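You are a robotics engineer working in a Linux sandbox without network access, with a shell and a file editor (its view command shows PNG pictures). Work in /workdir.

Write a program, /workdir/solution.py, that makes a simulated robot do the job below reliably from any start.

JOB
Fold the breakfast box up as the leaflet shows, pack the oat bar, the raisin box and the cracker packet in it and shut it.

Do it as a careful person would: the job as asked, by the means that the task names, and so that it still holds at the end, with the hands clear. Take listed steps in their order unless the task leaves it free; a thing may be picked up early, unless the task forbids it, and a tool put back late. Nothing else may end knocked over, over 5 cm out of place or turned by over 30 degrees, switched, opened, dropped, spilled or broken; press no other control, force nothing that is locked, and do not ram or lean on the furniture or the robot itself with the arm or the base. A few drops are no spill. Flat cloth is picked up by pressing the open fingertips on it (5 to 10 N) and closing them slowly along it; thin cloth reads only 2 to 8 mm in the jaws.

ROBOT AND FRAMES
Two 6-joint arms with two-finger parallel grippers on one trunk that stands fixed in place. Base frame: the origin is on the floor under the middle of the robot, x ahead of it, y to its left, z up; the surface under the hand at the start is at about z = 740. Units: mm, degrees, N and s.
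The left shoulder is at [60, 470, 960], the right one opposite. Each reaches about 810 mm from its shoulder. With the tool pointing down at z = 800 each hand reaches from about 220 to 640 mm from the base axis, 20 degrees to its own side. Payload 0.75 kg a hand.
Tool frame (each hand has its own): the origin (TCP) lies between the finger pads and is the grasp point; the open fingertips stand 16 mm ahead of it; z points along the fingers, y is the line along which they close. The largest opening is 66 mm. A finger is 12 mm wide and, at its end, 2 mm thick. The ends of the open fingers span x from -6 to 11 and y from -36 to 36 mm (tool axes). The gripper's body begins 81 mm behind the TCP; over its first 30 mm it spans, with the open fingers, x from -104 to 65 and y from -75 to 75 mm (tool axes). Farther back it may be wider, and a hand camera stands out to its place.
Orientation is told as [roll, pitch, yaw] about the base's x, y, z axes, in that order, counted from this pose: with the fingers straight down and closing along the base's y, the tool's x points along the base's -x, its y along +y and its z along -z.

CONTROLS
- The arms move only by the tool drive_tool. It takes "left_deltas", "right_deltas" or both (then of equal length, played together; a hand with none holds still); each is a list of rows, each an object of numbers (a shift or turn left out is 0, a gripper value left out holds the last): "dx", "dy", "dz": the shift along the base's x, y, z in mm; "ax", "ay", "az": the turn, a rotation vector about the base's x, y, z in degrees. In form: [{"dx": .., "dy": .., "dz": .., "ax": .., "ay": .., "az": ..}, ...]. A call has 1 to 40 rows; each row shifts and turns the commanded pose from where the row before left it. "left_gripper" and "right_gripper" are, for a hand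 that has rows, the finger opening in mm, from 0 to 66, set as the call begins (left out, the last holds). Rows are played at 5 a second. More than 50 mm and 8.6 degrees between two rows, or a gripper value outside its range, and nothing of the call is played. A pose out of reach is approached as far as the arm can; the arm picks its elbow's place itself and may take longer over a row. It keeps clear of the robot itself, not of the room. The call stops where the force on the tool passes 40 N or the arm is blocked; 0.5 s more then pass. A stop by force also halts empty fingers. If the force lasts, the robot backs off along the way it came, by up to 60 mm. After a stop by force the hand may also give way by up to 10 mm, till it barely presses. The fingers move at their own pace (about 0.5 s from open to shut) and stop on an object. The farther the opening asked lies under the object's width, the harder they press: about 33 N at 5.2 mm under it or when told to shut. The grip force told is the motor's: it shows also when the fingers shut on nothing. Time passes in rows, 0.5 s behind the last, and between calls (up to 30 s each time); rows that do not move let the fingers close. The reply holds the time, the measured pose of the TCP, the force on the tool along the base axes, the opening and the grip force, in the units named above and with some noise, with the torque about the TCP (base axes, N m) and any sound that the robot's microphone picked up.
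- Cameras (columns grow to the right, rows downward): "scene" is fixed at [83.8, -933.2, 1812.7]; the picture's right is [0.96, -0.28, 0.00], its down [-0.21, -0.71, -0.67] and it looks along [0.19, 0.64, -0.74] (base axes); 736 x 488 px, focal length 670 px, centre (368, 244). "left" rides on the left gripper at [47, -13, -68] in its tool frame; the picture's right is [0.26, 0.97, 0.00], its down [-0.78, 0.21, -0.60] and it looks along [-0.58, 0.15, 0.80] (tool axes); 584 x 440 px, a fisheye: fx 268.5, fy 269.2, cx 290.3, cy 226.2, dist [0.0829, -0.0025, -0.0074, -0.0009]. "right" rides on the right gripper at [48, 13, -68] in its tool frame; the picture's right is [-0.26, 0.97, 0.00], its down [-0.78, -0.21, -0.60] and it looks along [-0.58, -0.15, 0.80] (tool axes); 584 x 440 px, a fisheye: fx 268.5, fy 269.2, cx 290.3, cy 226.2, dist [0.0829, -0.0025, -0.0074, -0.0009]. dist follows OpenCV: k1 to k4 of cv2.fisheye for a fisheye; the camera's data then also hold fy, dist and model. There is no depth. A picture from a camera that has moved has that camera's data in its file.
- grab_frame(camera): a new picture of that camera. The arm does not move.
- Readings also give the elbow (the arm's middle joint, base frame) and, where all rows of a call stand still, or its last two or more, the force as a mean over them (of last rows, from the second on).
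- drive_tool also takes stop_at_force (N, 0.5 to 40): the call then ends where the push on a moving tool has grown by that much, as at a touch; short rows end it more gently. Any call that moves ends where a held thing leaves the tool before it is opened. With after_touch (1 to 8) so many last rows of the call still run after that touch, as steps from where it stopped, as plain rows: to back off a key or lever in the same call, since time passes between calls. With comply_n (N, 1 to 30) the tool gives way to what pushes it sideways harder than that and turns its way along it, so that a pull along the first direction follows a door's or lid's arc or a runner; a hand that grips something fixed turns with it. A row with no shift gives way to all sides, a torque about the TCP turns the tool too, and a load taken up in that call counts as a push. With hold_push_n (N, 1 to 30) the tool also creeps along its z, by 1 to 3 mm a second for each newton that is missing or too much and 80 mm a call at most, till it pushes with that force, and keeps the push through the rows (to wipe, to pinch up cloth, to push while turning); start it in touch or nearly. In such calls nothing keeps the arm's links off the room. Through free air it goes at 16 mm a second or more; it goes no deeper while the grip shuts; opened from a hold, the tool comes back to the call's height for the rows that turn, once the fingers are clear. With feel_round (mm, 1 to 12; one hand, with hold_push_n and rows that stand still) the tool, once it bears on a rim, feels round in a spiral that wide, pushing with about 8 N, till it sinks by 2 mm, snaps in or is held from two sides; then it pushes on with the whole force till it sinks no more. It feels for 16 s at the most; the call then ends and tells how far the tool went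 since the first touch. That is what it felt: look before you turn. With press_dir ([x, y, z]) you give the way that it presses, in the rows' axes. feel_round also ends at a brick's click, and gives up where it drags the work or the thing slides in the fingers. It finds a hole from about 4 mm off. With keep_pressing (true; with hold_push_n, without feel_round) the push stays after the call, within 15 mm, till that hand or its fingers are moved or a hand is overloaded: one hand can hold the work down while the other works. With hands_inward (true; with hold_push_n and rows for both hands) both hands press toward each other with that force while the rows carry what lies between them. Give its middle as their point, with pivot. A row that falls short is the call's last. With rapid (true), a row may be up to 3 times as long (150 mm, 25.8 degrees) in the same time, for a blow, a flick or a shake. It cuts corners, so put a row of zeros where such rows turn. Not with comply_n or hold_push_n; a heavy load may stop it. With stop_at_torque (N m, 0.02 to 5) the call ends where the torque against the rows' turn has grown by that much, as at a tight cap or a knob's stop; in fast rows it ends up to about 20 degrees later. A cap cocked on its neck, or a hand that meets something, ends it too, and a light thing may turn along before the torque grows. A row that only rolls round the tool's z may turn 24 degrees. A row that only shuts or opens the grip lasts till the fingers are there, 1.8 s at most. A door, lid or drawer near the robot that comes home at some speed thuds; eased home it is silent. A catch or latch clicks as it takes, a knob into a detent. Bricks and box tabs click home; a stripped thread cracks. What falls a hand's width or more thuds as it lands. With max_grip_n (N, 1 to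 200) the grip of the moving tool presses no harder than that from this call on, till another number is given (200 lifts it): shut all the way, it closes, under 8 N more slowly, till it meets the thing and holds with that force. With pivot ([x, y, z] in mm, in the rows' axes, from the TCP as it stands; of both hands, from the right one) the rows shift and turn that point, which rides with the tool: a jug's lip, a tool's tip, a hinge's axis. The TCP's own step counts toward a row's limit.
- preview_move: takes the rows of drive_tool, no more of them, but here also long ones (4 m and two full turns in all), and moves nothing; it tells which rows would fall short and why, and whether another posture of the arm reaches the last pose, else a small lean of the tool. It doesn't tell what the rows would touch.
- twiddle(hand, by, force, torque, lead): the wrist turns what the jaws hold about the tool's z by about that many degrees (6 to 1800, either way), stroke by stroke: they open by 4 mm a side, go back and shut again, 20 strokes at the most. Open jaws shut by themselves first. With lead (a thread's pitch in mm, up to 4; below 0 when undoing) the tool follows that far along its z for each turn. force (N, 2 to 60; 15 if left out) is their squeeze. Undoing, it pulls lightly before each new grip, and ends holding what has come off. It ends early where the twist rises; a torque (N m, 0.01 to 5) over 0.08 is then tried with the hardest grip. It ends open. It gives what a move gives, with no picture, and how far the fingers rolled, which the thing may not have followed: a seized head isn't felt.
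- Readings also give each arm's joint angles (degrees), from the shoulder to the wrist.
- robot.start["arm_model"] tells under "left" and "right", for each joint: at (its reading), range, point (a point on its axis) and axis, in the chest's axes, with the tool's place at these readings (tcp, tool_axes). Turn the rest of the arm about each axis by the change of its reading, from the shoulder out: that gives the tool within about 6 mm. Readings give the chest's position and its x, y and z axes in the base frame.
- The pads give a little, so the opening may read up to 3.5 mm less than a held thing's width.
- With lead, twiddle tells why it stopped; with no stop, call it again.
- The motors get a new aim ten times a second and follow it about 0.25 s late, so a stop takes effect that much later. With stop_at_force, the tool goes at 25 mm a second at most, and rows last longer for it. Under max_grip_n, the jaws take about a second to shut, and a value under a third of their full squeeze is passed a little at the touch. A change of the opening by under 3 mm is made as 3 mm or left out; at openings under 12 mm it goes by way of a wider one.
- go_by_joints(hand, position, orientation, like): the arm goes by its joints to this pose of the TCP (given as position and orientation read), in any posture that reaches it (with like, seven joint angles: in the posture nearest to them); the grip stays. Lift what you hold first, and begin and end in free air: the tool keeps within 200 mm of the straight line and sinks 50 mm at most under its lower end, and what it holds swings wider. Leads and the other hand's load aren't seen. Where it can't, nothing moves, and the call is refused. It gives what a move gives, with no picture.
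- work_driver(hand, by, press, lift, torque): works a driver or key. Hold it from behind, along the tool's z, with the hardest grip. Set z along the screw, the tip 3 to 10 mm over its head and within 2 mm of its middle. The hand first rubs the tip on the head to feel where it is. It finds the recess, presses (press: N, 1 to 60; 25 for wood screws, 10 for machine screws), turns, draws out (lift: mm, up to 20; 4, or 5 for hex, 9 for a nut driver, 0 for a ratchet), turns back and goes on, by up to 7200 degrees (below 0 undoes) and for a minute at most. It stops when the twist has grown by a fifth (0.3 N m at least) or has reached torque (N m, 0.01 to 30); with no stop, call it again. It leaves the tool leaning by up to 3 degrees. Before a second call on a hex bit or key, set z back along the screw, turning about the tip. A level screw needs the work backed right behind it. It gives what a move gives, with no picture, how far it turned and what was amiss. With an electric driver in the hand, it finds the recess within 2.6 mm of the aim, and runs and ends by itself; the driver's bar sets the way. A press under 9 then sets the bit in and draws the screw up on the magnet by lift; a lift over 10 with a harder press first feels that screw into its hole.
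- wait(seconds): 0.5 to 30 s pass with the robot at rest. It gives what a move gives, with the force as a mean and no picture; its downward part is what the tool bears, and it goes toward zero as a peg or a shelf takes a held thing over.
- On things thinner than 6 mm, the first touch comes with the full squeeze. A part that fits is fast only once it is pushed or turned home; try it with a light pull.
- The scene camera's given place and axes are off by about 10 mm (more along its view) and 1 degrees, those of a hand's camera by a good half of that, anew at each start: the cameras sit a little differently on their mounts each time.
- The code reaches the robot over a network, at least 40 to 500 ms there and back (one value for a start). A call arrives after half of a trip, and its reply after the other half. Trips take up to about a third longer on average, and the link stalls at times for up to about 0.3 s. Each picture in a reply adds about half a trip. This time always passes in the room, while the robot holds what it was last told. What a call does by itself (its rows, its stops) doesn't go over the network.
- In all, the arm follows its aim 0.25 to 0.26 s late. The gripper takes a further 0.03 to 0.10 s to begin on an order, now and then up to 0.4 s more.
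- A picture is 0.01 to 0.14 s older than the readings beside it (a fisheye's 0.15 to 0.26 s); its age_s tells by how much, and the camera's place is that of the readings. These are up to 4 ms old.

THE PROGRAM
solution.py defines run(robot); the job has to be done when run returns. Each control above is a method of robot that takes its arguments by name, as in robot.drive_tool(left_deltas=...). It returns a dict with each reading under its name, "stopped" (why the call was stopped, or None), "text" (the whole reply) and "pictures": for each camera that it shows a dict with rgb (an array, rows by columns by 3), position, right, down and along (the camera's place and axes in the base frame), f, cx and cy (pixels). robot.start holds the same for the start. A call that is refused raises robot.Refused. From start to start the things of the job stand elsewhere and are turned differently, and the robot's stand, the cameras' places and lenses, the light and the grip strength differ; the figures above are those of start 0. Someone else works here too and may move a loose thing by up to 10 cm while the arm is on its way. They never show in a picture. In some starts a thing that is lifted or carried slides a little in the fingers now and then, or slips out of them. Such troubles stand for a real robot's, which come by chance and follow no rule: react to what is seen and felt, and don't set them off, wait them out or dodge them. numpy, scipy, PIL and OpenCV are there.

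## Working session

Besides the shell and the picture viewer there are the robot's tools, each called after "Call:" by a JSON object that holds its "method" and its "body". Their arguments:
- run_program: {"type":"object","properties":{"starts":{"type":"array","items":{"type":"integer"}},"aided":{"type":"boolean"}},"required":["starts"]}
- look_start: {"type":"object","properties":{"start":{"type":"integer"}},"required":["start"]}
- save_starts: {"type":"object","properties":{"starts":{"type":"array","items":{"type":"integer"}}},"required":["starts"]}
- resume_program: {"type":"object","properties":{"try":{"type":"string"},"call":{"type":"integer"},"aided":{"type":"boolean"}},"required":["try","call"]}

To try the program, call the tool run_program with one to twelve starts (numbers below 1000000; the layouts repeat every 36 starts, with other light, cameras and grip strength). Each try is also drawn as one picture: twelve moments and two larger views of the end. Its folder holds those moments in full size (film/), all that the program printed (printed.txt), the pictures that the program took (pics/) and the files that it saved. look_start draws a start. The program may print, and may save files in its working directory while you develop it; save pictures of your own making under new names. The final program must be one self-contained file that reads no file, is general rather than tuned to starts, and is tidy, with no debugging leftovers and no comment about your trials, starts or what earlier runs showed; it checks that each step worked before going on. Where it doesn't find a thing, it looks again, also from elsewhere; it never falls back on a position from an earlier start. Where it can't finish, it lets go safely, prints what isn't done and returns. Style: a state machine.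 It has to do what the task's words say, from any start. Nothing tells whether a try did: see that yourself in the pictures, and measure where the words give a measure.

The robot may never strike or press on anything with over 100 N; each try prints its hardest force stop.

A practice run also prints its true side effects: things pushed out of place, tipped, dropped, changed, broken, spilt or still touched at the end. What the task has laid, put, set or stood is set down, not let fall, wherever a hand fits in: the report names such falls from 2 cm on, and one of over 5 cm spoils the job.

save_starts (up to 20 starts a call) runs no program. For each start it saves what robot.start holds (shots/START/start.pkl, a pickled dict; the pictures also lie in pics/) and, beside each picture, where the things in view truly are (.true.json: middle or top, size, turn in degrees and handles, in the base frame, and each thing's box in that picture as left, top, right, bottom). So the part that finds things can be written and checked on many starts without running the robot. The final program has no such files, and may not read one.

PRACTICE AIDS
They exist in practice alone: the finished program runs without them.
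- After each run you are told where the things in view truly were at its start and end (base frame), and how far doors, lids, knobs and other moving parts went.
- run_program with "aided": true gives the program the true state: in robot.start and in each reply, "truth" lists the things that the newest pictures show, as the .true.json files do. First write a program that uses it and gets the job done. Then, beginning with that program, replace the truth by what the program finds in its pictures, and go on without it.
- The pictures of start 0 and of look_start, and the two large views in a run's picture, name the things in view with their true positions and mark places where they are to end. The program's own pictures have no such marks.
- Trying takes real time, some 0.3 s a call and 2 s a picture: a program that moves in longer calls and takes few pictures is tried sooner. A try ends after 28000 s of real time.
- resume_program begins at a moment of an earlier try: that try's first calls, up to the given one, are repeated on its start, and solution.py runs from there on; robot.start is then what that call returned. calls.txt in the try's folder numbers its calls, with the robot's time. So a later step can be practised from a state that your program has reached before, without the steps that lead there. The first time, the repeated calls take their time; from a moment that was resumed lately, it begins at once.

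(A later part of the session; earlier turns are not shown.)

```bash
cd /workdir; cat dev/parts/6_job.py
```

```text
# ---------------------------------------------------------------- the job

# Places of the box (x, y, yaw) at which the hands reach its parts.
SIDE_PLACE = {"near": (400, -55, 0), "far": (376, -52, 0)}
FRONT_PLACE = (382, -45, 0)
LID_PLACE = (386, 150, 0)
PLACE_TOLERANCE = (10, 14, 4)
WORK_AREAS = [rectangle((395, -200, 0), 340, 670), rectangle((388, 50, 0), 276, 500)]
WALL = 48.3
LID_FLAP = 39.6
LOCKED_FRONT = {"front": 89.5, "top": 80.5, "inner": 99.0}

# Views (x, y, height, heading, lean, aside) from which the box and the packets are sought.
BOX_VIEWS = [{"left": (350, 230, 230, -90, 15), "right": (330, -190, 260, 0, 0)},
             {"left": (300, 90, 190, -45, 15), "right": (380, -350, 180, 90, 12)},
             {"left": (420, 110, 170, -120, 20), "right": (300, -270, 170, 40, 15)},
             {"left": (330, 60, 210, 0, 0, -22), "right": (400, -330, 220, -20, -10, 10)}]
PACKET_VIEWS = [(330, 230, 270, 0, -5), (430, 330, 240, -90, -5), (400, 150, 230, -20, 10), (330, 330, 220, 0, -15),
                (420, 60, 200, -90, 15, -15)]
# Views of the blank at its first place that make the estimate of the arms sharp.
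GAUGING_VIEWS = [{"left": (370, 120, 110, 0, 10, -15), "right": (380, -330, 130, 90, 30)},
                 {"left": (420, 150, 120, -90, 35), "right": (340, -240, 120, 0, 15, 10)},
                 {"left": (390, 110, 130, 90, -25), "right": (420, -260, 150, 90, -5, -15)},
                 {"left": (350, 130, 120, -30, -15), "right": (390, -230, 130, -90, -25)},
                 {"left": (400, 140, 140, -90, 5, 20), "right": (350, -260, 110, 60, 10, 20)}]

STEPS = {"find_box": "finding the box", "make_room": "moving the packets aside", "lay_out": "laying the blank out",
         "side_walls": "the side walls", "ears": "the ears", "front_wall": "the front wall",
         "move_tray": "moving the tray", "back_wall": "the back wall", "wings": "the lid's wings",
         "tuck": "the lid's flap", "pack": "packing", "shut": "shutting the lid"}


class Job(Rig):
    """The state machine. Each state returns the name of the next one."""

    def __init__(self, robot):
        super().__init__(robot)
        self.state, self.attempts = "find_box", Counter()
        self.doubts, self.packets = {}, {}
        self.fresh = self.alarmed = False

    def run(self):
        try:
            while self.state != "done":
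                self.step()
            print("The box is folded, packed and shut.")
        except GiveUp as reason:
            self.let_go()
            left = list(STEPS.values())[list(STEPS).index(self.state):]
            print(f"Gave up ({reason}). Not done: {', '.join(left)}.")

    def step(self):
        try:
            self.state = getattr(self, self.state)()
        except (Setback, self.robot.Refused) as reason:
            self.attempt("setbacks at " + STEPS[self.state], 8)
            print(f"Setback at {STEPS[self.state]}: {reason}")
            self.let_go()

    def attempt(self, name, limit):
        """Count a try; returns how many went before it."""
        self.attempts[name] += 1
        if self.attempts[name] > limit:
            raise GiveUp(f"{name}: {limit} tries")
        return self.attempts[name] - 1

    def let_go(self):
        """Open the fingers a little, and draw the hands back and up."""
        self.goal = {hand: self.at(hand) for hand in HANDS}
        self.fresh = False
        for hand in HANDS:
            back = self.goal[hand] @ pose(position=-40 * Z)
            clear = raised(back, max(0, TABLE + self.headroom() - apply(back, TIP)[2]))
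            try:
                self.jaws(hand, min(OPEN, self.arms[hand].width + 14))
                self.go({hand: [back, clear]}, push={hand: NO_PUSH}, step=20)
            except (Setback, self.robot.Refused):
                self.goal[hand] = self.at(hand)

    # -------------------------------------------------------------- looking

    def angle(self, crease):
        return self.world.angles()[crease]

    def headroom(self):
        """A height at which the fingertips pass over the box."""
        return max(110, box_outline(self.world.angles())[:, 2].max() + 45)

    def expect(self, doubts):
        """Note that the hands are about to change these creases: (expected, least, most) for each."""
        self.doubts.update(doubts)
        self.fresh = False

    def lookouts(self, turn):
        """Poses from which the hands see the whole box; each turn gives other ones."""
        rear = -430 if self.state in ("wings", "tuck") else -190
        height, aside = max(200, self.headroom()), (0, -50, 40)[turn % 3]
        box = self.world.box()
        return {"left": box @ slanted((aside, 190, height), -20, X),
                "right": box @ slanted((aside, rear, height), 20, -X)}

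    def survey(self):
        """Measure the box's place and the creases in doubt, unless nothing has been touched since the last time."""
        for turn in range(4):
            if self.fresh:
                return
            self.travel(self.lookouts(turn), self.headroom(), grip=dict.fromkeys(HANDS, OPEN))
            pictures = [self.picture(hand) for hand in HANDS]
            self.world.loosen(10, 3)
            for name in self.world.loose_creases():
                self.world.set_crease(name, self.angle(name), 1.0 if name in SEEN_AGAINST_CARD else 3.0)
            if turn:
                self.world.loosen(60, 15)
                self.world.x[World.BOX] = self.world.search(pictures, self.world.place(), (100, 100, 20))
            if self.world.observe(pictures, self.doubts):
                self.doubts, self.fresh = {}, True
        if not self.fresh:
            raise Setback("the box is not made out")

    def glance(self, hand):
        """Make sure, from close by, that the box is still where it was, unless that has just been measured anew."""
        if self.alarmed:
            self.alarmed = False
            return
        pictures = [self.picture(hand)]
        place, before = self.world.sketch(pictures, {}), self.world.place()
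        coverage, outline = self.world.coverage(pictures), box_outline(self.world.angles())
        if np.abs((place - before) / (1, 1, 0.25)).max() > 12 and \
                coverage(place, outline) - coverage(before, outline) > 600:
            self.alarmed = True
            raise Setback("the box has been moved")

    def seek_packet(self, name):
        """Find a packet that lies on the table, first where it was last seen; returns its place."""
        views = [facing(*view) for view in PACKET_VIEWS]
        if name in self.packets:
            views.insert(0, self.view_of(self.packets.pop(name)))
        for view in views:
            self.travel({"left": view}, self.headroom(), grip={"left": OPEN})
            self.note_packets(self.picture("left"))
            if name in self.packets:
                return self.packets[name]
        raise Setback(f"the {name} is not found")

    def view_of(self, place):
        """A pose from which the left camera looks down on a place."""
        away = np.subtract(place[:2], shoulder("left")[:2])
        reach = np.linalg.norm(away)
        spot = shoulder("left")[:2] + unit(away) * min(reach, 540)
        return facing(max(spot[0], 290), spot[1], max(130, self.headroom()), bearing(away),
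                      np.interp(reach, (450, 680), (-8, 15)))

    def note_packets(self, picture):
        """Note the place of each packet that the picture shows well; returns their names."""
        fits = {name: find_packet(picture, self.world.camera(picture), packet) for name, packet in PACKETS.items()}
        seen = {name: fit[0] for name, fit in fits.items()
                if fit and fit[0][1] > -150 and fit[1] > (0.86 if name in self.packets else 0.75)}
        self.packets.update(seen)
        return list(seen)

    def footprint(self, name, margin, place=None):
        packet = PACKETS[name]
        return rectangle(self.packets[name] if place is None else place,
                         packet.length + 2 * margin, packet.width + 2 * margin)

    def box_footprint(self, place=None):
        box = self.world.box() if place is None else on_table(*place)
        return apply(box, box_outline(self.world.angles()))[:, :2]

    # -------------------------------------------------------------- the states

    def find_box(self):
        self.attempt("finding the box", 3)
        sightings = Counter()
        for views in BOX_VIEWS:
            self.travel({hand: facing(*view) for hand, view in views.items()}, 150, grip=dict.fromkeys(HANDS, OPEN))
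            for hand in reversed(HANDS):
                pictures = [self.picture(hand)]
                if not sightings:
                    self.world.x[World.BOX] = self.world.search(pictures, np.array([390, -125, 0]), (100, 160, 28))
                if self.world.observe(pictures):
                    sightings[hand] += 1
        return "make_room" if min(sightings[hand] for hand in HANDS) >= 2 else "find_box"

    def make_room(self):
        return "make_room" if self.shift_a_packet() else "lay_out"

    def lay_out(self):
        self.survey_blank()
        if not self.lies_at(SIDE_PLACE["near"]):
            self.attempt("laying the blank out", 6)
            self.drag_blank(SIDE_PLACE["near"])
            return "lay_out"
        for views in GAUGING_VIEWS:
            self.travel({hand: facing(*view) for hand, view in views.items()}, 110)
            for hand in HANDS:
                self.world.observe([self.picture(hand)])
        self.fresh = False
        return "side_walls"

    def side_walls(self):
        self.survey()
        for end in ENDS:
            if self.angle(end + " side") < 80:
                self.attempt(end + " side wall", 10)
                if not self.lies_at(SIDE_PLACE[end]):
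                    self.move_box(SIDE_PLACE[end])
                else:
                    self.fold_side(end)
                return "side_walls"
        return "ears"

    def ears(self):
        self.survey()
        for hand, pair in (("right", "back"), ("left", "front")):
            for end in ENDS:
                if self.angle(f"{end} {pair} ear") < 72:
                    self.attempt(f"{end} {pair} ear", 6)
                    if not self.lies_at(FRONT_PLACE):
                        self.move_box(FRONT_PLACE)
                    else:
                        self.fold_ear(hand, end, f"{end} {pair} ear")
                    return "ears"
        return "front_wall"

    def front_wall(self):
        self.survey()
        front, top, inner = (self.angle(name) for name in ("front", "top", "inner"))
        if front > 80:
            for name, angle in LOCKED_FRONT.items():
                self.world.set_crease(name, angle, 0.05)
            return "move_tray"
        self.attempt("front wall", 14)
        if not self.lies_at(FRONT_PLACE):
            self.move_box(FRONT_PLACE)
        elif front < 10 and 2 * front + top + inner < 5:
            self.expect({"inner": (9, 0, 30)})
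            self.nip("left", "inner", 0, 45.3, inside=11, lean=12)
        elif top + inner < 35:
            self.break_wall_top()
        else:
            self.lock_front()
        return "front_wall"

    def move_tray(self):
        self.survey()
        if self.lies_at(LID_PLACE):
            return "back_wall"
        self.attempt("moving the tray", 8)
        if not self.shift_a_packet():
            self.move_box(LID_PLACE)
        return "move_tray"

    def back_wall(self):
        self.survey()
        if self.attempts["raised back wall"] and self.angle("back") > 14:
            return "wings"
        self.attempt("back wall", 8)
        if not self.lies_at(LID_PLACE):
            self.move_box(LID_PLACE)
        elif self.angle("back") + self.angle("lid") < 7:
            self.break_back_wall()
        else:
            self.raise_back_wall()
            self.attempts["raised back wall"] += 1
        return "back_wall"

    def wings(self):
        self.survey()
        for end in ENDS:
            if self.angle(end + " wing") < 82:
                self.attempt(end + " wing", 9)
                if not self.lies_at(LID_PLACE):
                    self.move_box(LID_PLACE)
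                elif self.angle(end + " wing") < 10:
                    self.start_wing(end)
                else:
                    self.fold_wing(end)
                return "wings"
        return "tuck"

    def tuck(self):
        self.survey()
        if self.angle("tuck") > 48:
            return "pack"
        self.attempt("the lid's flap", 6)
        if not self.lies_at(LID_PLACE):
            self.move_box(LID_PLACE)
        else:
            self.fold_tuck()
        return "tuck"

    def pack(self):
        self.survey()
        for name in PACKETS:
            if not self.is_packed(name):
                self.attempt("packing the " + name, 6)
                self.seek_packet(name)
                if not self.is_packed(name):
                    berth = self.world.box() @ pose(rot(Z, PACKETS[name].berth[2]), (*PACKETS[name].berth[:2], CARD))
                    self.move_packet(name, berth)
                return "pack"
        return "shut"

    def shut(self):
        self.survey()
        if self.angle("back") > 78 and self.angle("back") + self.angle("lid") > 174:
            return "done"
        self.attempt("shutting the lid", 6)
        if not self.lies_at(LID_PLACE, slack=1.5) and self.angle("back") + self.angle("lid") < 60:
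            self.move_box(LID_PLACE)
        else:
            self.shut_lid()
        return "shut"

    # -------------------------------------------------------------- moving the box

    def lies_at(self, place, slack=1.0):
        return (np.abs(self.world.place() - place) < slack * np.array(PLACE_TOLERANCE)).all()

    def survey_blank(self):
        """Measure the flat blank's place, wherever on the table it lies."""
        self.travel({hand: facing(*view) for hand, view in BOX_VIEWS[1].items()}, 110)
        pictures = [self.picture(hand) for hand in HANDS]
        self.world.loosen(10, 3)
        if not self.world.observe(pictures):
            self.world.loosen(60, 15)
            self.world.x[World.BOX] = self.world.search(pictures, self.world.place(), (100, 100, 20))
            if not self.world.observe(pictures):
                raise Setback("the box is not made out")

    def pressing_pose(self, hand, points, width):
        """A function of a point and a height: the fingertips press there, leaning as far as reach needs."""
        def tool(point, height, lean):
            away = bearing(np.mean(points, 0) - shoulder(hand)[:2])
            return seated(facing(*point, 0, away if lean else 0, lean), width, height)

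        for lean in (0, 15, 25, 33, 41, 48):
            if self.margin(hand, [tool(point, height, lean) for point in points for height in (0, 110)]) > 8:
                return lambda point, height: tool(point, height, lean)
        raise Setback(f"the {hand} hand cannot reach its goal")
< truncated lines 342-567 >
...le) - 6))
            return finger((length - 9) * cos(angle) + 1.5 * sin(angle), 1.5 + (length - 9) * sin(angle) - 1.5 * cos(angle))

        def normal(angle):
            return edge[:3, :3] @ ((-sin(angle), 0, cos(angle)) if angle > 90 else -X)

        start = self.angle(name)
        self.travel({"right": finger(length + 10, length + 15)}, 70, grip={"right": 60})
        self.glide({"right": finger(length + 8, 12)}, step=15)
        self.go({"right": finger(length + 5, 1)}, step=6)
        self.swing("right", tool, normal, [start] + [a for a in (35, 65, 95, 120, 140, 158) if start < a < top - 5] + [top])
        back = [tool(angle) for angle in np.linspace(top, 90, 5)] + [finger(10, length - 8), finger(25, length + 25)]
        self.go({"right": back}, push={"right": NO_PUSH}, step=20)

    def fold_side(self, end):
        name, s = end + " side", ENDS[end]
        station = {"near": -40, "far": -78}[end]
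        if self.angle(name) < 5:
            self.expect({name: (12, 0, 36)})
            return self.nip("right", name, station, WALL)
        self.expect({name: (87, 0, 105), end + " front ear": (-38, -60, 30), end + " back ear": (-38, -60, 30)})
        self.hold_down("left", {"near": (40, -10), "far": (-40, -45)}[end], 30, 40, X)
        self.sweep(name, station, WALL, 172, 13)
        self.let_up("left")

    def fold_ear(self, hand, end, name):
        """Turn an ear in with a finger and pinch it toward its side wall, so that it springs back square."""
        box, s, holder = self.world.box(), -SIDE[hand], OTHER[hand]

        def tool(out, along, opening, height=22):
            return box @ slanted((ENDS[end] * (out + opening / 2), s * along, height), -22 * s, -X * s)

        def arc(angle, opening, height=22):
            out = 96.5 - 36 * sin(angle) + 12 * max(0, cos(angle)) + 6 * (angle < -60)
            return tool(out, 98.2 + 36 * cos(angle) + 6 * sin(max(angle, 0)), opening, height)

        self.expect({name: (87, -45, 120)})
        self.take_side_wall(14, holder, end)
        self.go({holder: self.goal[holder]}, push={holder: -10 * Z})
        self.travel({hand: arc(-65, 0, 75)}, 75, grip={hand: 0})
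        self.glide({hand: arc(-65, 0)}, step=25)
        self.go({hand: [arc(angle, 0) for angle in np.linspace(-50, 0, 4)] + [arc(40, 54)]}, step=15)
        self.jaws(hand, 54)
        self.go({hand: [arc(angle, 54) for angle in np.linspace(55, 135, 7)]}, step=15)
        self.go({hand: tool(84, 60, 14)}, grip={hand: 14}, rest=3, step=15)
        self.go({hand: [tool(36, 60, OPEN)] * 3 + [tool(36, 70, OPEN, 75)]}, grip={hand: OPEN}, step=15)
        self.leave_side_wall(holder, end)

    def at_front(self, along, height, lean, finger=0.0):
        """The left hand's pose on the box's middle line, closing across the front wall and leaning toward the back."""
        return self.world.box() @ slanted((0, along, height), -lean, Y, finger)

    def in_box(self, along, up):
        """A force that lies in the box's middle plane."""
        return self.world.box()[:3, :3] @ (0, along, up)

    def break_wall_top(self):
        """Raise the front wall, pinch it at its upper crease and bend the wall's top over."""
        def wedge(along, height, lean=40):
            return self.at_front(along, height, lean, 20)

        def pinch(angle, lean):
            return self.at_front(101.6 + 48.1 * cos(angle) - sin(lean), 1.5 + 48.1 * sin(angle) - cos(lean), lean)

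        self.expect({"front": (29, 0, 60), "top": (42, 0, 81)})
        self.hold_down("right", (0, -45), 20, 50, X)
        self.travel({"left": wedge(212, 40)}, self.headroom(), grip={"left": 40})
        self.glide({"left": wedge(210, 12)}, step=15)
        self.go({"left": wedge(204, 1.5)}, step=6)
        self.go({"left": [wedge(196, 2), wedge(186, 6), wedge(170, 12), wedge(153, 19)]},
                push={"left": self.in_box(-4, 1)}, step=8)
        self.go({"left": [wedge(101.6 + 50 * cos(angle), 1.5 + 50 * sin(angle), lean)
                          for angle, lean in ((30, 38), (45, 32), (60, 22), (78, 10))]},
                push={"left": self.in_box(-3, 0)}, step=10)
        self.go({"left": pinch(80, 10)}, grip={"left": 12}, push={"left": NO_PUSH}, rest=2)
        self.jaws("left", 0)
        self.go({"left": [pinch(70, 8), pinch(55, 2)]}, push={"left": self.in_box(2, -5)}, step=10)
        self.go({"left": [pinch(40, -8), pinch(25, -17), pinch(10, -25)]}, step=10)
        self.go({"left": [pinch(25, -15), pinch(38, -15)]}, push={"left": NO_PUSH}, step=10)
        self.go({"left": pinch(38, -15)}, grip={"left": 39}, rest=2)
        self.go({"left": [self.at_front(128, 85, -15), self.at_front(128, 110, 0)]})
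        self.let_up("right")

    def lock_front(self):
        """Roll the inner wall over the ears, pinch the double wall and press its tabs into their slots."""
        def rear_finger(along, height, lean, opening=39):
            return self.at_front(along, height, lean, -opening / 2)

        self.expect({"front": (90, 21, 99), "top": (82, 22, 100), "inner": (98, 2, 110)})
        self.hold_down("right", (0, -45), 22, 50, X)
        self.travel({"left": rear_finger(160, 105, 15)}, self.headroom(), grip={"left": 39})
        self.glide({"left": rear_finger(160, 60, 38)})
        self.go({"left": [rear_finger(along, height, 38) for along, height in ((140, 64), (118, 68), (95, 67), (75, 61))]},
                push={"left": self.in_box(-3, -2)}, step=12)
        self.go({"left": [rear_finger(66, 47, 22), rear_finger(66, 30, 5)]}, push={"left": -6 * Z}, step=6)
        self.go({"left": [rear_finger(70, 18, -7.5), rear_finger(74, 9, -15)]}, push={"left": self.in_box(1, -4)}, step=6)
        self.go({"left": self.goal["left"] @ pose(position=9.5 * Y)}, grip={"left": 0}, push={"left": NO_PUSH},
                rest=4, step=10)
        self.go({"left": rear_finger(93, 14, 0, 9)}, push={"left": -8 * Z}, rest=1)
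        self.go({"left": rear_finger(93, 13, -14, 13)}, push={"left": -12 * Z}, rest=2)
        self.go({"left": self.at_front(98, 15, 0)}, grip={"left": 30}, push={"left": NO_PUSH}, rest=2)
        self.go({"left": [self.at_front(98, 22, 0), self.at_front(98, 90, 0)]}, grip={"left": 60})
        self.let_up("right")

    def rod(self, point, lean=45):
        """The right hand's pose with its shut fingers on a point, coming from behind the box."""
        return self.world.box() @ slanted(point, lean, -X)

    def on_lid(self, back, lid, out, off=4.0, lean=52):
        """The right hand's pose on the lid's outer face, so far out from its crease."""
        panel = panel_poses({"back": back, "lid": lid})[NAMES.index("lid")]
        return self.rod(apply(panel, (0, -149.7 - out, CARD / 2 - off)), lean)

    def break_back_wall(self):
        """Hold the back wall down and tilt the tray up from it; the lid then stands off the table."""
        def tilted(angle):
            return self.side_grip(self.world.box() @ turn_about((0, -101.6, CARD / 2), X, angle))

        self.expect({"back": (14, 0, 39), "lid": (0, -21, 21)})
        self.take_side_wall()
        self.travel({"right": self.rod((0, -122, 40), 40)}, 110, grip={"right": 0})
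        self.glide({"right": self.rod((0, -122, 17), 40)}, step=15)
        self.go({"right": self.rod((0, -122, 6), 40)}, push={"right": -14 * Z}, step=6)
        self.go({"left": [tilted(angle) for angle in np.r_[np.linspace(4, 55, 15), np.linspace(55, 20, 6)]]})
        self.go({"right": self.rod((0, -160, 90), 40)}, push={"right": NO_PUSH})
        self.go({"left": [tilted(angle) for angle in np.linspace(15, 0, 4)]})
        self.leave_side_wall()

    def raise_back_wall(self):
        def tool(angle, out=218):
            return self.on_lid(angle, 0, out, lean=np.interp(angle, (40, 90), (50, 40)))

        start = self.angle("back") + self.angle("lid")
        self.expect({"back": (23, 0, 60), "lid": (0, -21, 21)})
        self.hold_down("left", (0, 0), 20, 40, -X)
        self.travel({"right": tool(max(start - 6, 2), 262)}, self.headroom(), grip={"right": 0})
        self.glide({"right": tool(max(start - 5, 2), 222)}, step=15)
        self.go({"right": [tool(angle) for angle in np.linspace(start, 90, 16)]})
        self.go({"right": [tool(angle) for angle in np.linspace(90, 30, 10)] + [tool(20), tool(16, 272)]})
        self.let_up("left")

    def pin_pose(self, spot, angle, off=0.0):
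        """The left hand's pose on the lid, which it has brought down to this angle."""
        out = -101.6 - spot[1]
        closing = -X if spot[1] < -250 else X
        return self.holding_pose("left", (spot[0], -101.6 - out * cos(angle)), CARD + out * sin(angle) + off, 30, 40,
                                 closing)

    def lower_lid(self, spot, angle):
        start = self.angle("back") + self.angle("lid")
        self.travel({"left": self.pin_pose(spot, start, 30), "right": self.lookouts(0)["right"]}, self.headroom(),
                    grip={"left": 40})
        self.glide({"left": [self.pin_pose(spot, a) for a in np.linspace(start, angle, 4)]}, step=20)

    def release_lid(self, spot):
        rise = [self.pin_pose(spot, angle) for angle in (8, 16, 24)] + [self.pin_pose(spot, 24, 70)]
        self.go({"left": rise}, push={"left": NO_PUSH}, step=20)

    def pin_lid(self, spot):
        self.go({"left": self.pin_pose(spot, 0)}, push={"left": -15 * Z}, step=6)

    def start_wing(self, end):
        """Bring the fingertips under a wing before the lid is quite down; they bend the wing up as the lid sinks."""
        spot, across = (55 * ENDS[end], -272), 124 * ENDS[end]
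        self.expect({"back": (self.angle("back"), 0, 45), "lid": (0, -21, 21), end + " wing": (22, 0, 60)})
        self.lower_lid(spot, 12)
        self.travel({"right": self.rod((across, -400, 25), 50)}, 110, grip={"right": 0})
        self.glide({"right": [self.rod((across, -355, 9), 50), self.rod((across, -316, 8), 50)]}, step=12)
        self.pin_lid(spot)
        self.go({"right": self.rod((across, -314, 11), 50)}, push={"right": 5 * Z}, rest=1)
        self.go({"right": [self.rod((across, -345, 10), 50), self.rod((across, -450, 60))]}, push={"right": NO_PUSH}, step=20)
        self.release_lid(spot)

    def fold_wing(self, end):
        name, spot = end + " wing", (-45 * ENDS[end], -228)
        self.expect({"back": (self.angle("back"), 0, 45), "lid": (0, -21, 21), name: (92, 0, 120)})
        self.lower_lid(spot, 4)
        self.pin_lid(spot)
        self.travel({"right": self.rod((0, -400, 130), 12)}, 110, grip={"right": OPEN})
        for crease in ("back", "lid"):
            self.world.set_crease(crease, 0, 0.05)
        self.world.loosen(4, 1.5)
        if not self.world.observe([self.picture("right")], panels=("lid", "tuck", "near wing", "far wing")):
            raise Setback("the lid is not made out")
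        self.sweep(name, -262, LID_FLAP, 172, 15)
        self.travel({"right": self.rod((0, -430, 130), 12)}, 110)
        self.release_lid(spot)

    def fold_tuck(self):
        """Bring the fingertips under the lid's flap before the lid is quite down, and push the flap up."""
        def tool(angle):
            return self.rod((0, -343.2 - 29 * cos(angle) - 4 * sin(angle), max(1.5 + 29 * sin(angle) - 3 * cos(angle), 5)))

        spot = (0, -215)
        self.expect({"back": (self.angle("back"), 0, 45), "lid": (0, -21, 21), "tuck": (62, 0, 99)})
        self.lower_lid(spot, 10)
        self.travel({"right": self.rod((0, -425, 25))}, 100, grip={"right": 0})
        self.glide({"right": [self.rod((0, -400, 8)), self.rod((0, -372, 7))]}, step=12)
        self.pin_lid(spot)
        self.swing("right", tool, lambda angle: self.in_box(sin(angle), cos(angle)), (20, 60, 95, 120))
        self.go({"right": [tool(angle) for angle in (100, 80, 60)] + [self.rod((0, -450, 60))]},
                push={"right": NO_PUSH}, step=20)
        self.release_lid(spot)

    def claw(self, lid, flap, out=29):
        """The left hand's pose with one fingertip on the lid and one on its flap, which points the given way."""
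        crease = np.array([-102 + 193.5 * sin(lid), 49.6 + 193.5 * cos(lid)])
        offset = out * np.array([sin(flap), cos(flap)]) + 1.5 * np.array([-cos(flap), sin(flap)])
        depth = 1.5 - offset @ (-cos(lid), sin(lid))
        return self.at_front(*crease + offset, np.degrees(np.arcsin(depth / 50)) - (90 - lid), 25)

    def shut_lid(self):
        """The right hand brings the lid over; the left one bends the flap in behind the front wall and presses."""
        back, lid = self.angle("back"), self.angle("lid")
        self.expect({"back": (88, 10, 97), "lid": (92, -10, 98), "tuck": (86, 50, 110)})
        stop = self.at_front(107, 30, 40)
        self.travel({"left": self.at_front(130, 55, 40)}, self.headroom(), grip={"left": 0})
        self.glance("left")
        self.glide({"left": stop}, step=15)
        if back + lid < 60:
            self.travel({"right": self.on_lid(back - 8, lid, 250)}, self.headroom(), grip={"right": 0})
            self.glide({"right": self.on_lid(back - 5, lid, 178)}, step=15)
            self.go({"right": [self.on_lid(angle, 0, 178) for angle in np.linspace(back + lid, 80, 10)]})
            self.go({"right": self.on_lid(82, 0, 100)}, step=25)
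            back, lid = 90, 0
        else:
            self.travel({"right": self.on_lid(back, lid, 100, 40)}, self.headroom(), grip={"right": 0})
        for shares in ((0, 0.17, 0.33), (0.5, 0.66), (0.8, 0.92, 1)):
            stages = [(back + (90 - back) * min(1, 2 * share), lid + (73 - lid) * share) for share in shares]
            self.go({"right": [self.on_lid(*stage, 100, lean=54) for stage in stages]},
                    push={"right": self.in_box(3 * cos(stages[-1][1]), -3 * sin(stages[-1][1]))}, step=12)
        self.glide({"left": [self.at_front(140, 45, 30), self.at_front(150, 135, 10)]})
        self.glide({"left": [raised(self.claw(75, 112), height) for height in (35, 15)]}, grip={"left": 50})
        self.go({"left": self.claw(75, 112)}, step=8)
        self.glide({"right": [self.on_lid(90, 73, 90, 22, 54), self.rod((0, -130, 70), 50), self.rod((0, -125, 32))]},
                   push={"right": NO_PUSH}, step=25)
        self.go({"right": self.rod((0, -106, 32))}, push={"right": self.in_box(3, 0)}, step=8)
        self.go({"left": [self.claw(75, flap) for flap in (130, 150, 165, 178)]}, push={"left": self.in_box(-5, 0)}, step=8)
        self.go({"left": self.claw(80, 178, 26)}, push={"left": self.in_box(-4, -3)}, step=8)
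        self.go({"left": [self.at_front(55, 76, 5, -25), self.at_front(68, 70, 0, -25)]}, push={"left": -2 * Z}, step=8)
        self.go({"left": self.at_front(68, 50, 0, -25)}, push={"left": -12 * Z}, step=6)
        self.go({"left": self.at_front(68, 110, 0, -25), "right": self.rod((0, -140, 50))},
                push=dict.fromkeys(HANDS, NO_PUSH), step=15)
        for crease in ("back", "lid"):
            self.world.set_crease(crease, 70, 3.0)


def run(robot):
    Job(robot).run()
```

```bash
cd /workdir; sed -n 340,570p dev/parts/6_job.py
```

```text
                return lambda point, height: tool(point, height, lean)
        raise Setback(f"the {hand} hand cannot reach its goal")

    def drag_blank(self, target):
        start = self.world.place()
        across = np.clip(400 - apply(self.world.box(), (0, -165, 0))[0], -70, 70)
        spots = {"left": (0, 170, 0), "right": (across, -165, 0)}
        poses = {hand: self.pressing_pose(hand, [apply(on_table(*place), spot)[:2] for place in (start, target)], 10)
                 for hand, spot in spots.items()}

        def tool_at(place, height):
            return {hand: poses[hand](apply(on_table(*place), spots[hand])[:2], CARD + height) for hand in HANDS}

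        self.expect({})
        self.travel(tool_at(start, 40), 110, grip=dict.fromkeys(HANDS, 10))
        self.glance("left")
        self.drag(tool_at, start, target, 8)
        self.world.x[World.BOX] = target

    def side_grip(self, box, height=25, hand="left", end="near"):
        """A hand's pose astride a side wall."""
        return box @ slanted((96.5 * ENDS[end], -30 * SIDE[hand], height), 35 * SIDE[hand], X * SIDE[hand])

    def take_side_wall(self, height=25, hand="left", end="near"):
        self.travel({hand: self.side_grip(self.world.box(), 75, hand, end)}, self.headroom(), grip={hand: 34})
        self.glance(hand)
        self.glide({hand: self.side_grip(self.world.box(), height, hand, end)}, step=20)
        self.jaws(hand, 0)

    def leave_side_wall(self, hand="left", end="near"):
        self.go({hand: self.goal[hand]}, push={hand: NO_PUSH})
        self.jaws(hand, 34)
        self.go({hand: self.side_grip(self.world.box(), 90, hand, end)})

    def move_box(self, target):
        """Slide the box by its near side wall if that stands, and else under the fingertips."""
        if self.angle("near side") < 70:
            return self.drag_blank(target)
        self.expect({})
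        self.take_side_wall()
        self.go({"left": self.side_grip(on_table(*target))}, step=15, turn=3, rest=1)
        self.world.x[World.BOX] = target
        self.leave_side_wall()

    # -------------------------------------------------------------- moving the packets

    def in_the_way(self, name, place=None):
        areas = WORK_AREAS + [np.vstack([self.box_footprint(), self.box_footprint(SIDE_PLACE["near"])])]
        return any(overlap(self.footprint(name, 0, place), area) for area in areas)

    def crowded(self, name, outline):
        return any(overlap(outline, self.footprint(other, 0)) for other in self.packets if other != name)

    def is_packed(self, name):
        if name not in self.packets:
            return False
        corners = np.column_stack([self.footprint(name, 0), np.full(4, TABLE)])
        return np.abs(apply(inverse(self.world.box()), corners)[:, :2]).max() < 86

    def shift_a_packet(self):
        """Move one packet out of the room that the box needs; False if none is left in it."""
        if not self.packets or self.state == "move_tray":
            self.packets = {}
            for name in PACKETS:
                if name not in self.packets:
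                    self.seek_packet(name)
        blocking = [name for name in PACKETS if name not in self.packets or self.in_the_way(name)]
        if not blocking:
            return False
        name = min(blocking, key=lambda n: np.linalg.norm(self.packets.get(n, shoulder("left"))[:2] - shoulder("left")[:2]))
        self.attempt("moving the " + name, 8)
        self.seek_packet(name)
        if self.in_the_way(name):
            self.move_packet(name, on_table(*self.free_spot(name)))
        return True

    def free_spot(self, name):
        """A place on the table, out of the way, where the packet is easy to grasp again."""
        spots = [(x, y, yaw) for x in range(600, 340, -10) for y in range(350, 180, -10) for yaw in (0, 90)]
        for margin in (24, 14):
            for spot in sorted(spots, key=lambda spot: spot[0] - 2 * spot[1]):
                outline = self.footprint(name, 0, spot)
                if outline[:, 0].min() > 315 and outline[:, 1].max() < 372 and not self.in_the_way(name, spot) \
                        and np.linalg.norm(spot[:2] - shoulder("left")[:2]) < 570 \
                        and not self.crowded(name, self.footprint(name, margin, spot)):
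                    return spot
        raise GiveUp(f"no free place for the {name}")

    def plan_grasp(self, name, destination):
        """The left hand's poses for taking the packet and for setting it down; None if it cannot be taken."""
        plans = []
        for lean in (0, 10, -10, 20, -20):
            for closing in (Y, -Y):
                grasp = frame((0, 0, 0), (sin(lean), 0, -cos(lean)), closing) @ pose(position=10 * Z)
                grasp = raised(seated(raised(grasp, TABLE), 0, 4), -TABLE)
                for turn in (0, 180):
                    take, leave = on_table(*self.packets[name]) @ grasp, destination @ pose(rot(Z, turn)) @ grasp
                    margin = self.margin("left", [take, raised(take, 110), leave, raised(leave, 110)])
                    if margin > 5:
                        swing = abs(self.joints("left", take) - self.joints("left", leave))[5]
                        plans.append((abs(lean) / 4 + swing / 60 - min(margin, 15), take, leave))
        refused = []
        for _, take, leave in sorted(plans, key=lambda plan: plan[0]):
            if not any(np.allclose(take, other) for other in refused):
                nearer = pose(position=(-10, 0, -6)) @ take
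                if self.clear_of_robot("left", self.route("left", raised(take, 50), 110)[::4] + [nearer]):
                    return take, leave
                refused.append(take)
        return None

    def nudge_packet(self, name):
        """Draw a packet that cannot be grasped where it lies toward the middle of the left hand's reach."""
        start = self.packets[name]
        ends = [start + (far * cos(way), far * sin(way), 0) for far in (40, 70, 100, 130) for way in range(0, 360, 15)]

        def cost(end):
            swept = np.vstack([self.footprint(name, 5, start), self.footprint(name, 8, end)])
            blocked = self.crowded(name, swept) + overlap(self.footprint(name, 0, end), self.box_footprint())
            too_far = max(0, np.linalg.norm(end[:2] - shoulder("left")[:2]) - 550)
            return 500 * blocked + 3 * too_far + 3 * max(0, 295 - end[0]) + 3 * max(0, end[1] - max(340, start[1])) \
                + np.linalg.norm(end - start)

        end = min(ends, key=cost)
        tool = self.pressing_pose("left", [start[:2], end[:2]], 14)

        def tool_at(place, height):
            return {"left": tool(place[:2], PACKETS[name].height + height)}

        self.travel(tool_at(start, 30), self.headroom(), grip={"left": 14})
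        self.drag(tool_at, start, end, 7)
        self.packets[name] = end

    def move_packet(self, name, destination):
        packet, start = PACKETS[name], self.packets[name]
        plan = self.plan_grasp(name, destination)
        if plan is None:
            return self.nudge_packet(name)
        take, leave = plan
        self.travel({"left": raised(take, 60)}, self.headroom(), grip={"left": packet.width + 18})
        del self.packets[name]
        if name not in self.note_packets(self.picture("left")):
            raise Setback(f"the {name} has been moved")
        shift = self.packets[name] - start
        if np.linalg.norm(shift[:2]) > 15 or abs(wrap(shift[2], 180)) > 12:
            return
        take = on_table(*start + (*shift[:2], wrap(shift[2], 180))) @ inverse(on_table(*start)) @ take
        self.glide({"left": raised(take, 26)}, step=20)
        self.go({"left": take}, step=12, rest=1)
        self.jaws("left", 0, force=10)
        if abs(self.arms["left"].width - packet.width + 1) > 5:
            raise Setback(f"the {name} is not in the fingers")
        height = 66 if self.state == "pack" else 32
        self.travel({"left": raised(leave, 14)}, height)
        held = self.arms["left"].width > packet.width - 8
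        if held:
            self.go({"left": leave}, step=7, rest=1)
        self.jaws("left", min(OPEN, packet.width + 10))
        self.go({"left": raised(leave, 70)}, step=25)
        self.packets[name] = np.r_[destination[:2, 3], bearing(destination[:2, 0])]
        self.seek_packet(name)

    # -------------------------------------------------------------- folding

    def holding_pose(self, hand, spot, height, lean, width, closing):
        return seated(self.world.box() @ slanted((*spot, 0), SIDE[hand] * lean, closing), width, height)

    def hold_down(self, hand, spot, lean, width, closing):
        """Press the box's floor on the table with both fingertips."""
        def tool(height):
            return {hand: self.holding_pose(hand, spot, height, lean, width, closing)}

        self.travel(tool(70), self.headroom(), grip={hand: width})
        self.glance(hand)
        self.glide(tool(12), step=20)
        self.go(tool(CARD), push={hand: -13 * Z}, step=6)

    def let_up(self, hand):
        self.go({hand: raised(self.goal[hand], 80)}, push={hand: NO_PUSH}, step=25)

    def flap_frame(self, hand, name, station, lean):
        """The frame on a flap's crease, the hand's closing sense in it and its lean along the crease."""
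        edge = self.world.box() @ crease_frame(name, station)
        sense = -np.sign(edge[0, 0]) if hand == "right" else 1.0
        aside = Y * np.tan(np.radians(lean)) * np.sign(edge[:3, 1] @ (edge[:3, 3] - shoulder(hand)))
        return edge, sense, aside

    def nip(self, hand, name, station, length, inside=8, roll=36, lean=0):
        """Start a flat flap: one fingertip stands behind its crease, the other takes its edge up as the hand rolls."""
        edge, sense, aside = self.flap_frame(hand, name, station, lean)
        width = min(OPEN, length + inside + 7)
        level = -np.degrees(2.6 / width)

        def tool(height, angle, opening):
            return edge @ frame((-inside, 0, height + 5 * sin(lean)), aside + (sin(angle), 0, -cos(angle)),
                                sense * np.array([cos(angle), 0, sin(angle)]), -sense * opening / 2)

        self.travel({hand: tool(28, level, width)}, self.headroom(), grip={hand: width})
        self.glance(hand)
        self.glide({hand: tool(10, level, width)}, step=8)
        self.go({hand: tool(CARD, level, width)}, push={hand: -8 * Z}, step=5)
        self.go({hand: [tool(CARD, level, width - 2), tool(CARD, level, width - 5)]},
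                push={hand: -15 * Z}, grip={hand: width - 4})
        self.press(hand, 20)
        self.jaws(hand, length - 8, force=18)
        width = self.arms[hand].width
        self.go({hand: tool(CARD, roll, width - 2)}, turn=7.5)
        self.go({hand: [tool(12, roll, width), tool(45, roll - 10, width)]},
                grip={hand: self.arms[hand].width + 3}, push={hand: NO_PUSH}, step=25)

    def swing(self, hand, tool, normal, stages):
        """Push a flap round its crease in stages, each time as hard as it takes."""
        force = 7.0
        for low, high in zip(stages, stages[1:]):
            self.go({hand: [tool(angle) for angle in np.linspace(low, high, int((high - low) / 10) + 2)[1:]]},
                    push={hand: force * normal(high)}, step=10)
            self.insist(hand)
            force = np.clip(self.arms[hand].push @ normal(high), 4, 16)

    def sweep(self, name, station, length, top, lean):
        """Fold a started flap far over with the outer finger of the right hand, so that it springs back upright."""
        edge, sense, aside = self.flap_frame("right", name, station, lean)

        def finger(out, height):
            return edge @ frame((out, 0, height + 1), aside + (-sin(5), 0, -cos(5)), sense * X, sense * 30)

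        def tool(angle):
            if angle <= 90:
                return finger((length - 2) * cos(angle) + 1.5 * sin(angle), max(1, (length - 6) * sin(angle) - 6))
            return finger((length - 9) * cos(angle) + 1.5 * sin(angle), 1.5 + (length - 9) * sin(angle) - 1.5 * cos(angle))

        def normal(angle):
```

```bash
cd /workdir; cat dev/parts/5_rig.py; cat dev/parts/2_box.py
```

```text
# ---------------------------------------------------------------- moving the arms

ROW_KEYS = ("dx", "dy", "dz", "ax", "ay", "az")
NO_PUSH = np.zeros(3)
FULL_GRIP = 200


def told_pose(reply, hand):
    rotation = Rotation.from_euler("xyz", reply[hand + "_orientation"], degrees=True).as_matrix()
    return pose(rotation @ TOOL_DOWN, reply[hand + "_position"])


def row(step):
    return dict(zip(ROW_KEYS, map(float, step)))


class Arm:
    """Keeps one arm's command, and learns how far sag and friction leave the arm behind it."""

    def __init__(self, hand, reply):
        self.hand = hand
        self.read(reply)
        self.command, self.aim = told_pose(reply, hand), self.q
        self.slip, self.push = np.zeros(6), NO_PUSH
        # The lag has a fixed part, the sag of shoulder and elbow, and the friction of each joint.
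        self.lag = np.r_[np.zeros(6), -0.8, -0.5, 0.08, 0.8, 0.55, 0.2, 0.25, 0.2]
        self.cov = np.diag(np.square([3, 3, 4, 0.7, 0.7, 0.7, 0.4, 0.4, 0.05, 0.25, 0.2, 0.08, 0.08, 0.08]))
        terms = self.terms(self.q)
        self.lag[:6] = -np.linalg.solve(terms[:, :6], terms @ self.lag)

    def read(self, reply):
        told = np.delete(reply[self.hand + "_joint angles"], 2)
        q = joints_for(self.hand, told_pose(reply, self.hand), told)
        self.q = q if q is not None and abs(q - told).max() < 0.6 else told
        self.width = reply[self.hand + "_width"]
        self.force = np.array(reply[self.hand + "_wrist_force"])

    def jacobian(self, q):
        points, axes, tool = arm_frames(self.hand, q)
        return np.hstack([np.radians(np.cross(axes, tool[:3, 3] - points)), axes]).T, tool

    def terms(self, q):
        jacobian, tool = self.jacobian(q)
        fixed = np.eye(6)
        fixed[3:, 3:] = tool[:3, :3]
        return np.hstack([fixed, (jacobian * weight_torques(self.hand, q))[:, 1:3], jacobian * self.slip])

    def command_for(self, q, push):
        """The command under which the arm comes to these joint readings and pushes with this force."""
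        self.slip, self.aim = np.clip(self.slip + (q - self.aim) / 0.2, -1, 1), q
        jacobian, tool = self.jacobian(q)
        lead = self.terms(q) @ self.lag + jacobian @ (jacobian[:3].T @ push / STIFFNESS)
        return pose(expm(lead[3:]) @ tool[:3, :3], tool[:3, 3] + lead[:3])

    def learn(self):
        """Correct the lag by where the arm has come to rest in free air."""
        terms, (jacobian, tool) = self.terms(self.q), self.jacobian(self.q)
        miss = gap(tool, self.command) - terms @ self.lag
        if np.linalg.norm(miss[:3]) > 7:
            self.cov[:6, :6] += np.diag(miss ** 2)
        play = np.diag(np.square(0.06 + 0.35 * self.lag[8:] * (2 - abs(self.slip))))
        noise = jacobian @ play @ jacobian.T + np.diag([0.3] * 3 + [0.01] * 3)
        gain = self.cov @ terms.T @ np.linalg.inv(terms @ self.cov @ terms.T + noise)
        self.lag = self.lag + gain @ miss
        self.cov = self.cov - gain @ terms @ self.cov + np.diag([0.05] * 3 + [0.002] * 3 + [0] * 8)

    def restart(self):
        """Take up the command anew, after the robot has set it to where the arm is."""
        self.aim, self.slip = self.q, np.zeros(6)
        self.command = self.command_for(self.q, -self.force)
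        self.cov[:6, :6] += np.diag([9] * 3 + [0.3] * 3)


class Rig:
    """Moves the hands to true poses; most arguments are dicts by hand."""

    def __init__(self, robot):
        self.robot, self.reply, self.world = robot, robot.start, World()
        self.arms = {hand: Arm(hand, robot.start) for hand in HANDS}
        self.goal = {hand: self.at(hand) for hand in HANDS}

    def at(self, hand):
        return self.world.tool(hand, self.arms[hand].q)

    def picture(self, hand):
        arm = self.arms[hand]
        return Picture(self.robot.grab_frame(camera=hand)["pictures"][hand], hand, arm.q, arm.width)

    def joints(self, hand, tool):
        """Joint readings for a pose, in the usual posture; None out of reach."""
        q = self.world.readings_for(hand, tool, USUAL_JOINTS)
        if q is not None and q[4] < 0:
            q = q * (1, 1, 1, 1, -1, 1) + (0, 0, 0, 180, 0, 180)
        return None if q is None else np.r_[q[:3], wrap(q[3:])]

    def margin(self, hand, tools):
        return min(joint_margin(self.joints(hand, tool)) for tool in tools)

    def clear_of_robot(self, hand, tools):
        """Whether the robot itself finds the hand's way through these poses in reach."""
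        poses = [told_pose(self.reply, hand)] + [forward(hand, self.joints(hand, tool)) for tool in tools]
        rows = [row(gap(a, b)) for a, b in zip(poses, poses[1:])]
        return "fall short" not in self.robot.preview_move(**{hand + "_deltas": rows})["text"]

    def drive(self, **arguments):
        """One call of the robot; returns why it was stopped, if it was."""
        self.reply = self.robot.drive_tool(**arguments)
        for arm in self.arms.values():
            arm.read(self.reply)
            if self.reply["stopped"]:
                arm.restart()
        return self.reply["stopped"]

    def rows_for(self, paths, rest, push):
        """Rows that lead the hands along their paths together, while their pushes change to the given ones."""
        count, joints = max(map(len, paths.values())), {}
        for hand, path in paths.items():
            joints[hand] = [self.arms[hand].aim]
            for tool in path + path[-1:] * (count + rest - len(path)):
                joints[hand].append(self.world.readings_for(hand, tool, joints[hand][-1]))
                if joint_margin(joints[hand][-1]) < 0:
                    raise Setback(f"the {hand} hand cannot reach its goal")
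        rows = {hand: [] for hand in paths}
        for k in range(1, count + rest + 1):
            steps = {}
            for hand in paths:
                arm = self.arms[hand]
                force = arm.push + (push.get(hand, arm.push) - arm.push) * min(1, k / count)
                command = arm.command_for(joints[hand][k], force)
                steps[hand], arm.command = gap(arm.command, command), command
            parts = 1 + int(max(max(np.linalg.norm(step[:3]) / 49.5, np.linalg.norm(step[3:]) / 8.5)
                                for step in steps.values()))
            for hand in paths:
                rows[hand] += [row(steps[hand] / parts)] * parts
        for hand in paths:
            self.arms[hand].push = push.get(hand, self.arms[hand].push)
        return rows

    def play(self, paths, grip, rest, push, options):
        rows = self.rows_for(paths, rest, push)
        openings = {hand + "_gripper": float(np.clip(width, 0, OPEN)) for hand, width in grip.items()}
        if grip:
            openings["max_grip_n"] = FULL_GRIP
        for first in range(0, max(map(len, rows.values())), 40):
            deltas = {hand + "_deltas": rows[hand][first:first + 40] for hand in rows}
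            if self.drive(**deltas, **openings, **options):
                break
        return self.reply["stopped"]

    def go(self, goals, grip=None, push=None, rest=0, step=40.0, turn=7.0, **options):
        """Move straight through a pose or a list of poses. Card that slips from the jaws does not end the move."""
        paths = {}
        for hand, tools in goals.items():
            tools = [self.goal[hand]] + (tools if isinstance(tools, list) else [tools])
            paths[hand] = [tool for a, b in zip(tools, tools[1:]) for tool in between(a, b, step, turn)]
        for _ in range(3):
            stopped = self.play(paths, grip or {}, rest, push or {}, options)
            if not stopped:
                self.goal.update({hand: path[-1] for hand, path in paths.items()})
                return
            if "left the tool" not in stopped:
                break
            for hand in HANDS:
                path = paths.get(hand, [self.goal[hand]])
                paths[hand] = path[np.argmin([np.linalg.norm(gap(self.at(hand), tool)) for tool in path]):]
        raise Setback(stopped)

    def glide(self, goals, **options):
        """Move through free air, and see to it that the hands arrive."""
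        self.go(goals, rest=1, **options)
        for allowed in (40, 25, 16):
            misses = {hand: np.linalg.norm(gap(self.at(hand), self.goal[hand])[:3]) for hand in goals}
            for hand, miss in misses.items():
                if miss > allowed:
                    self.arms[hand].restart()
                    raise Setback(f"the {hand} hand fell short")
                self.arms[hand].learn()
            if max(misses.values()) < 6:
                return
            self.go({hand: self.goal[hand] for hand in goals}, rest=1)

    def route(self, hand, tool, height):
        """Poses that lead up to a height, across by way of the joints, and down to the goal."""
        up, over = (raised(end, max(0, TABLE + height - apply(end, TIP)[2])) for end in (self.goal[hand], tool))
        first, last = self.joints(hand, up), self.joints(hand, over)
        if first is None or last is None:
            raise Setback(f"the {hand} hand cannot reach its goal")
        count = int(max(abs(last - first).max() / 6, np.linalg.norm(gap(up, over)[:3]) / 40)) + 1
        across = []
        for share in np.arange(1, count) / count:
            tool_here = self.world.tool(hand, first + (last - first) * share)
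            level = (1 - share) * apply(up, TIP)[2] + share * apply(over, TIP)[2]
            across.append(raised(tool_here, level - apply(tool_here, TIP)[2]))
        return [up] + across + [over, tool]

    def travel(self, goals, height, **options):
        self.glide({hand: self.route(hand, tool, height) for hand, tool in goals.items()},
                   push=dict.fromkeys(goals, NO_PUSH), step=45, turn=8, **options)

    def jaws(self, hand, width, force=FULL_GRIP):
        """Set the opening, and wait till the fingers are there or press with the force."""
        stopped = self.drive(**{hand + "_deltas": [{"dx": 0.0}], hand + "_gripper": float(width)}, max_grip_n=force)
        if stopped and "left the tool" not in stopped:
            raise Setback(stopped)

    def press(self, hand, force):
        """Trim the downward push till the hand feels this force."""
        arm = self.arms[hand]
        for _ in range(2):
            if abs(force - arm.force[2]) > 3.5:
                self.go({hand: self.goal[hand]}, push={hand: arm.push - Z * np.clip(force - arm.force[2], -8, 12)})

    def insist(self, hand, most=22):
        """Raise the push till the hand is at its goal."""
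        arm = self.arms[hand]
        for _ in range(2):
            miss = gap(self.at(hand), self.goal[hand])[:3]
            if np.linalg.norm(miss) > 3:
                jacobian = arm.jacobian(arm.q)[0][:3]
                force = arm.push + 0.8 * np.linalg.solve((jacobian / STIFFNESS) @ jacobian.T + 0.25 * np.eye(3), miss)
                self.go({hand: self.goal[hand]}, push={hand: force * min(1, most / np.linalg.norm(force))})

    def drag(self, tool_at, start, end, force):
        """Press on something flat and take it along; tool_at(place, height) gives the hands' poses."""
        first, last = tool_at(start, 0), tool_at(end, 0)
        way = np.subtract(end, start)
        self.glide(tool_at(start, 8), step=10)
        self.go(first, push=dict.fromkeys(first, -force * Z), step=4, rest=1)
        levels = {hand: gap(first[hand], self.at(hand))[2] for hand in first}
        count = int(max(np.linalg.norm(way[:2]) / 8, abs(way[2]) / 1.5)) + 3
        stages = [tool_at(start + way * share, 0) for share in np.arange(1, count + 1) / count]
        push = {hand: force * (0.6 * unit(gap(first[hand], last[hand])[:3] + 1e-6) - Z) for hand in first}
        for part in (stages[:2], stages[2:]):
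            self.go({hand: [raised(stage[hand], levels[hand]) for stage in part] for hand in first}, push=push)
        self.go(tool_at(end, 45), push=dict.fromkeys(first, NO_PUSH))


# ---------------------------------------------------------------- the box
# Box frame: the origin lies under the middle of the floor, y points to the front wall, z up.
# "Near" parts lie at -x, toward the robot.

Panel = namedtuple("Panel", "parent point axis outline")


def box_panels():
    """Each panel with a point and the axis of its crease, and its outline in the flat blank."""
    def mirrored(half):
        return half + [(-x, y) for x, y in reversed(half)]

    panels = {
        "floor": Panel(None, (0, 0), X, mirrored([(96.5, -101.6), (96.5, 101.6)])),
        "front": Panel("floor", (0, 101.6), X, mirrored([(96.5, 101.6), (96.5, 149.7)])),
        "top": Panel("front", (0, 149.7), X, mirrored([(93.5, 149.7), (93.5, 156.2)])),
        "inner": Panel("top", (0, 156.2), X, mirrored([(93, 156.2), (91.5, 201.5), (70, 201.5), (69, 203.8),
                                                       (37, 203.8), (36, 201.5)])),
        "back": Panel("floor", (0, -101.6), -X, mirrored([(95, -149.7), (95, -101.6)])),
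        "lid": Panel("back", (0, -149.7), -X, mirrored([(91.7, -343.2), (91.7, -149.7)])),
        "tuck": Panel("lid", (0, -343.2), -X, mirrored([(74.5, -383), (86, -343.2)])),
    }
    side = [(96.5, -98.2), (144.8, -98.2), (144.8, 98.2), (96.5, 98.2)]
    front_ear = [(99, 98.2), (143.3, 98.2), (143.3, 136), (133, 156.4), (99, 156.4)]
    back_ear = [(99, -155.5), (133, -155.5), (143.3, -133), (143.3, -98.2), (99, -98.2)]
    wing = [(91.7, -337), (131.3, -322.5), (131.3, -201), (120, -180), (106, -163.5), (91.7, -157.5)]
    for end, s in ENDS.items():
        for name, parent, point, axis, outline in (("side", "floor", (s * 96.5, 0), -s * Y, side),
                                                   ("front ear", end + " side", (0, 98.2), X, front_ear),
                                                   ("back ear", end + " side", (0, -98.2), -X, back_ear),
                                                   ("wing", "lid", (s * 91.7, 0), -s * Y, wing)):
            panels[f"{end} {name}"] = Panel(parent, point, axis, [(s * x, y) for x, y in outline][::s])
    return panels


def half_planes(outline):
    corners = hull(outline).astype(float)
    along = np.roll(corners, -1, 0) - corners
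    normals = np.stack([along[:, 1], -along[:, 0]], 1) / np.linalg.norm(along, axis=1)[:, None]
    return np.column_stack([normals, (normals * corners).sum(1)])


def sides_of(name):
    corners = np.array(PANELS[name].outline, float)
    return zip(corners, np.roll(corners, -1, 0))


def outline_points(spacing=25.0):
    """Each panel's outline as a chain of points: their panel's index and their place in the blank."""
    rows = np.array([(index, *point, CARD / 2) for index, name in enumerate(NAMES) for a, b in sides_of(name)
                     for point in np.linspace(a, b, int(np.linalg.norm(b - a) / spacing) + 1, endpoint=False)])
    return rows[:, 0].astype(int), rows[:, 1:]


def rim_points(spacing=7.0):
    """Points along the panels' edges: their panel's index, their place in the blank and the outward direction."""
    rows = []
    for index, name in enumerate(NAMES):
        for a, b in sides_of(name):
            length = np.linalg.norm(b - a)
            along, count = (b - a) / length, int((length - 3) / spacing + 0.5)
            for k in range(count):
                rows.append([index, *(a + along * (1.5 + (length - 3) * (k + 0.5) / count)), 0, along[1], -along[0], 0])
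    rows = np.array(rows)
    return rows[:, 0].astype(int), rows[:, 1:4], rows[:, 4:]


ENDS = {"near": -1, "far": 1}
PANELS = box_panels()
NAMES = list(PANELS)
CREASES = NAMES[1:]
BORDERS = [half_planes(panel.outline) for panel in PANELS.values()]
OUTLINE_PANEL, OUTLINE_POINT = outline_points()
OUTLINE_STARTS = np.flatnonzero(np.diff(OUTLINE_PANEL)) + 1
RIM_PANEL, RIM_POINT, RIM_OUT = rim_points()


def panel_poses(angles):
    """Pose of each panel, from the flat blank to the box frame, in the order of NAMES."""
    poses = [np.eye(4)]
    for name in CREASES:
        panel = PANELS[name]
        fold = turn_about(np.r_[panel.point, CARD / 2], panel.axis, angles.get(name, 0.0))
        poses.append(poses[NAMES.index(panel.parent)] @ fold)
    return np.array(poses)


def carry(poses, points):
    return np.einsum("nij,nj->ni", poses[:, :3, :3], points) + poses[:, :3, 3]


def box_outline(angles):
    return carry(panel_poses(angles)[OUTLINE_PANEL], OUTLINE_POINT)


def crease_frame(name, station):
    """Frame on a crease of the flat blank: x toward the flap's free edge, z up."""
    panel = PANELS[name]
    out = np.cross(Z, panel.axis)
    return pose(np.column_stack([out, np.cross(Z, out), Z]), np.r_[panel.point, 0] + station * abs(panel.axis))


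def first_hit(poses, eye, targets):
    """Where rays from the eye first meet card, as a share of the way to their targets."""
    share = np.full(len(targets), np.inf)
    for panel, border in zip(poses, BORDERS):
        start, ends = apply(inverse(panel), eye), apply(inverse(panel), targets)
        for face in (0.0, CARD):
            rise = ends[:, 2] - start[2]
            s = (face - start[2]) / np.where(abs(rise) < 1e-9, 1e-9, rise)
            flat = start[:2] + s[:, None] * (ends[:, :2] - start[:2])
            hit = (s > 0) & (s < share) & (flat @ border[:, :2].T < border[:, 2]).all(1)
            share[hit] = s[hit]
    return share
```

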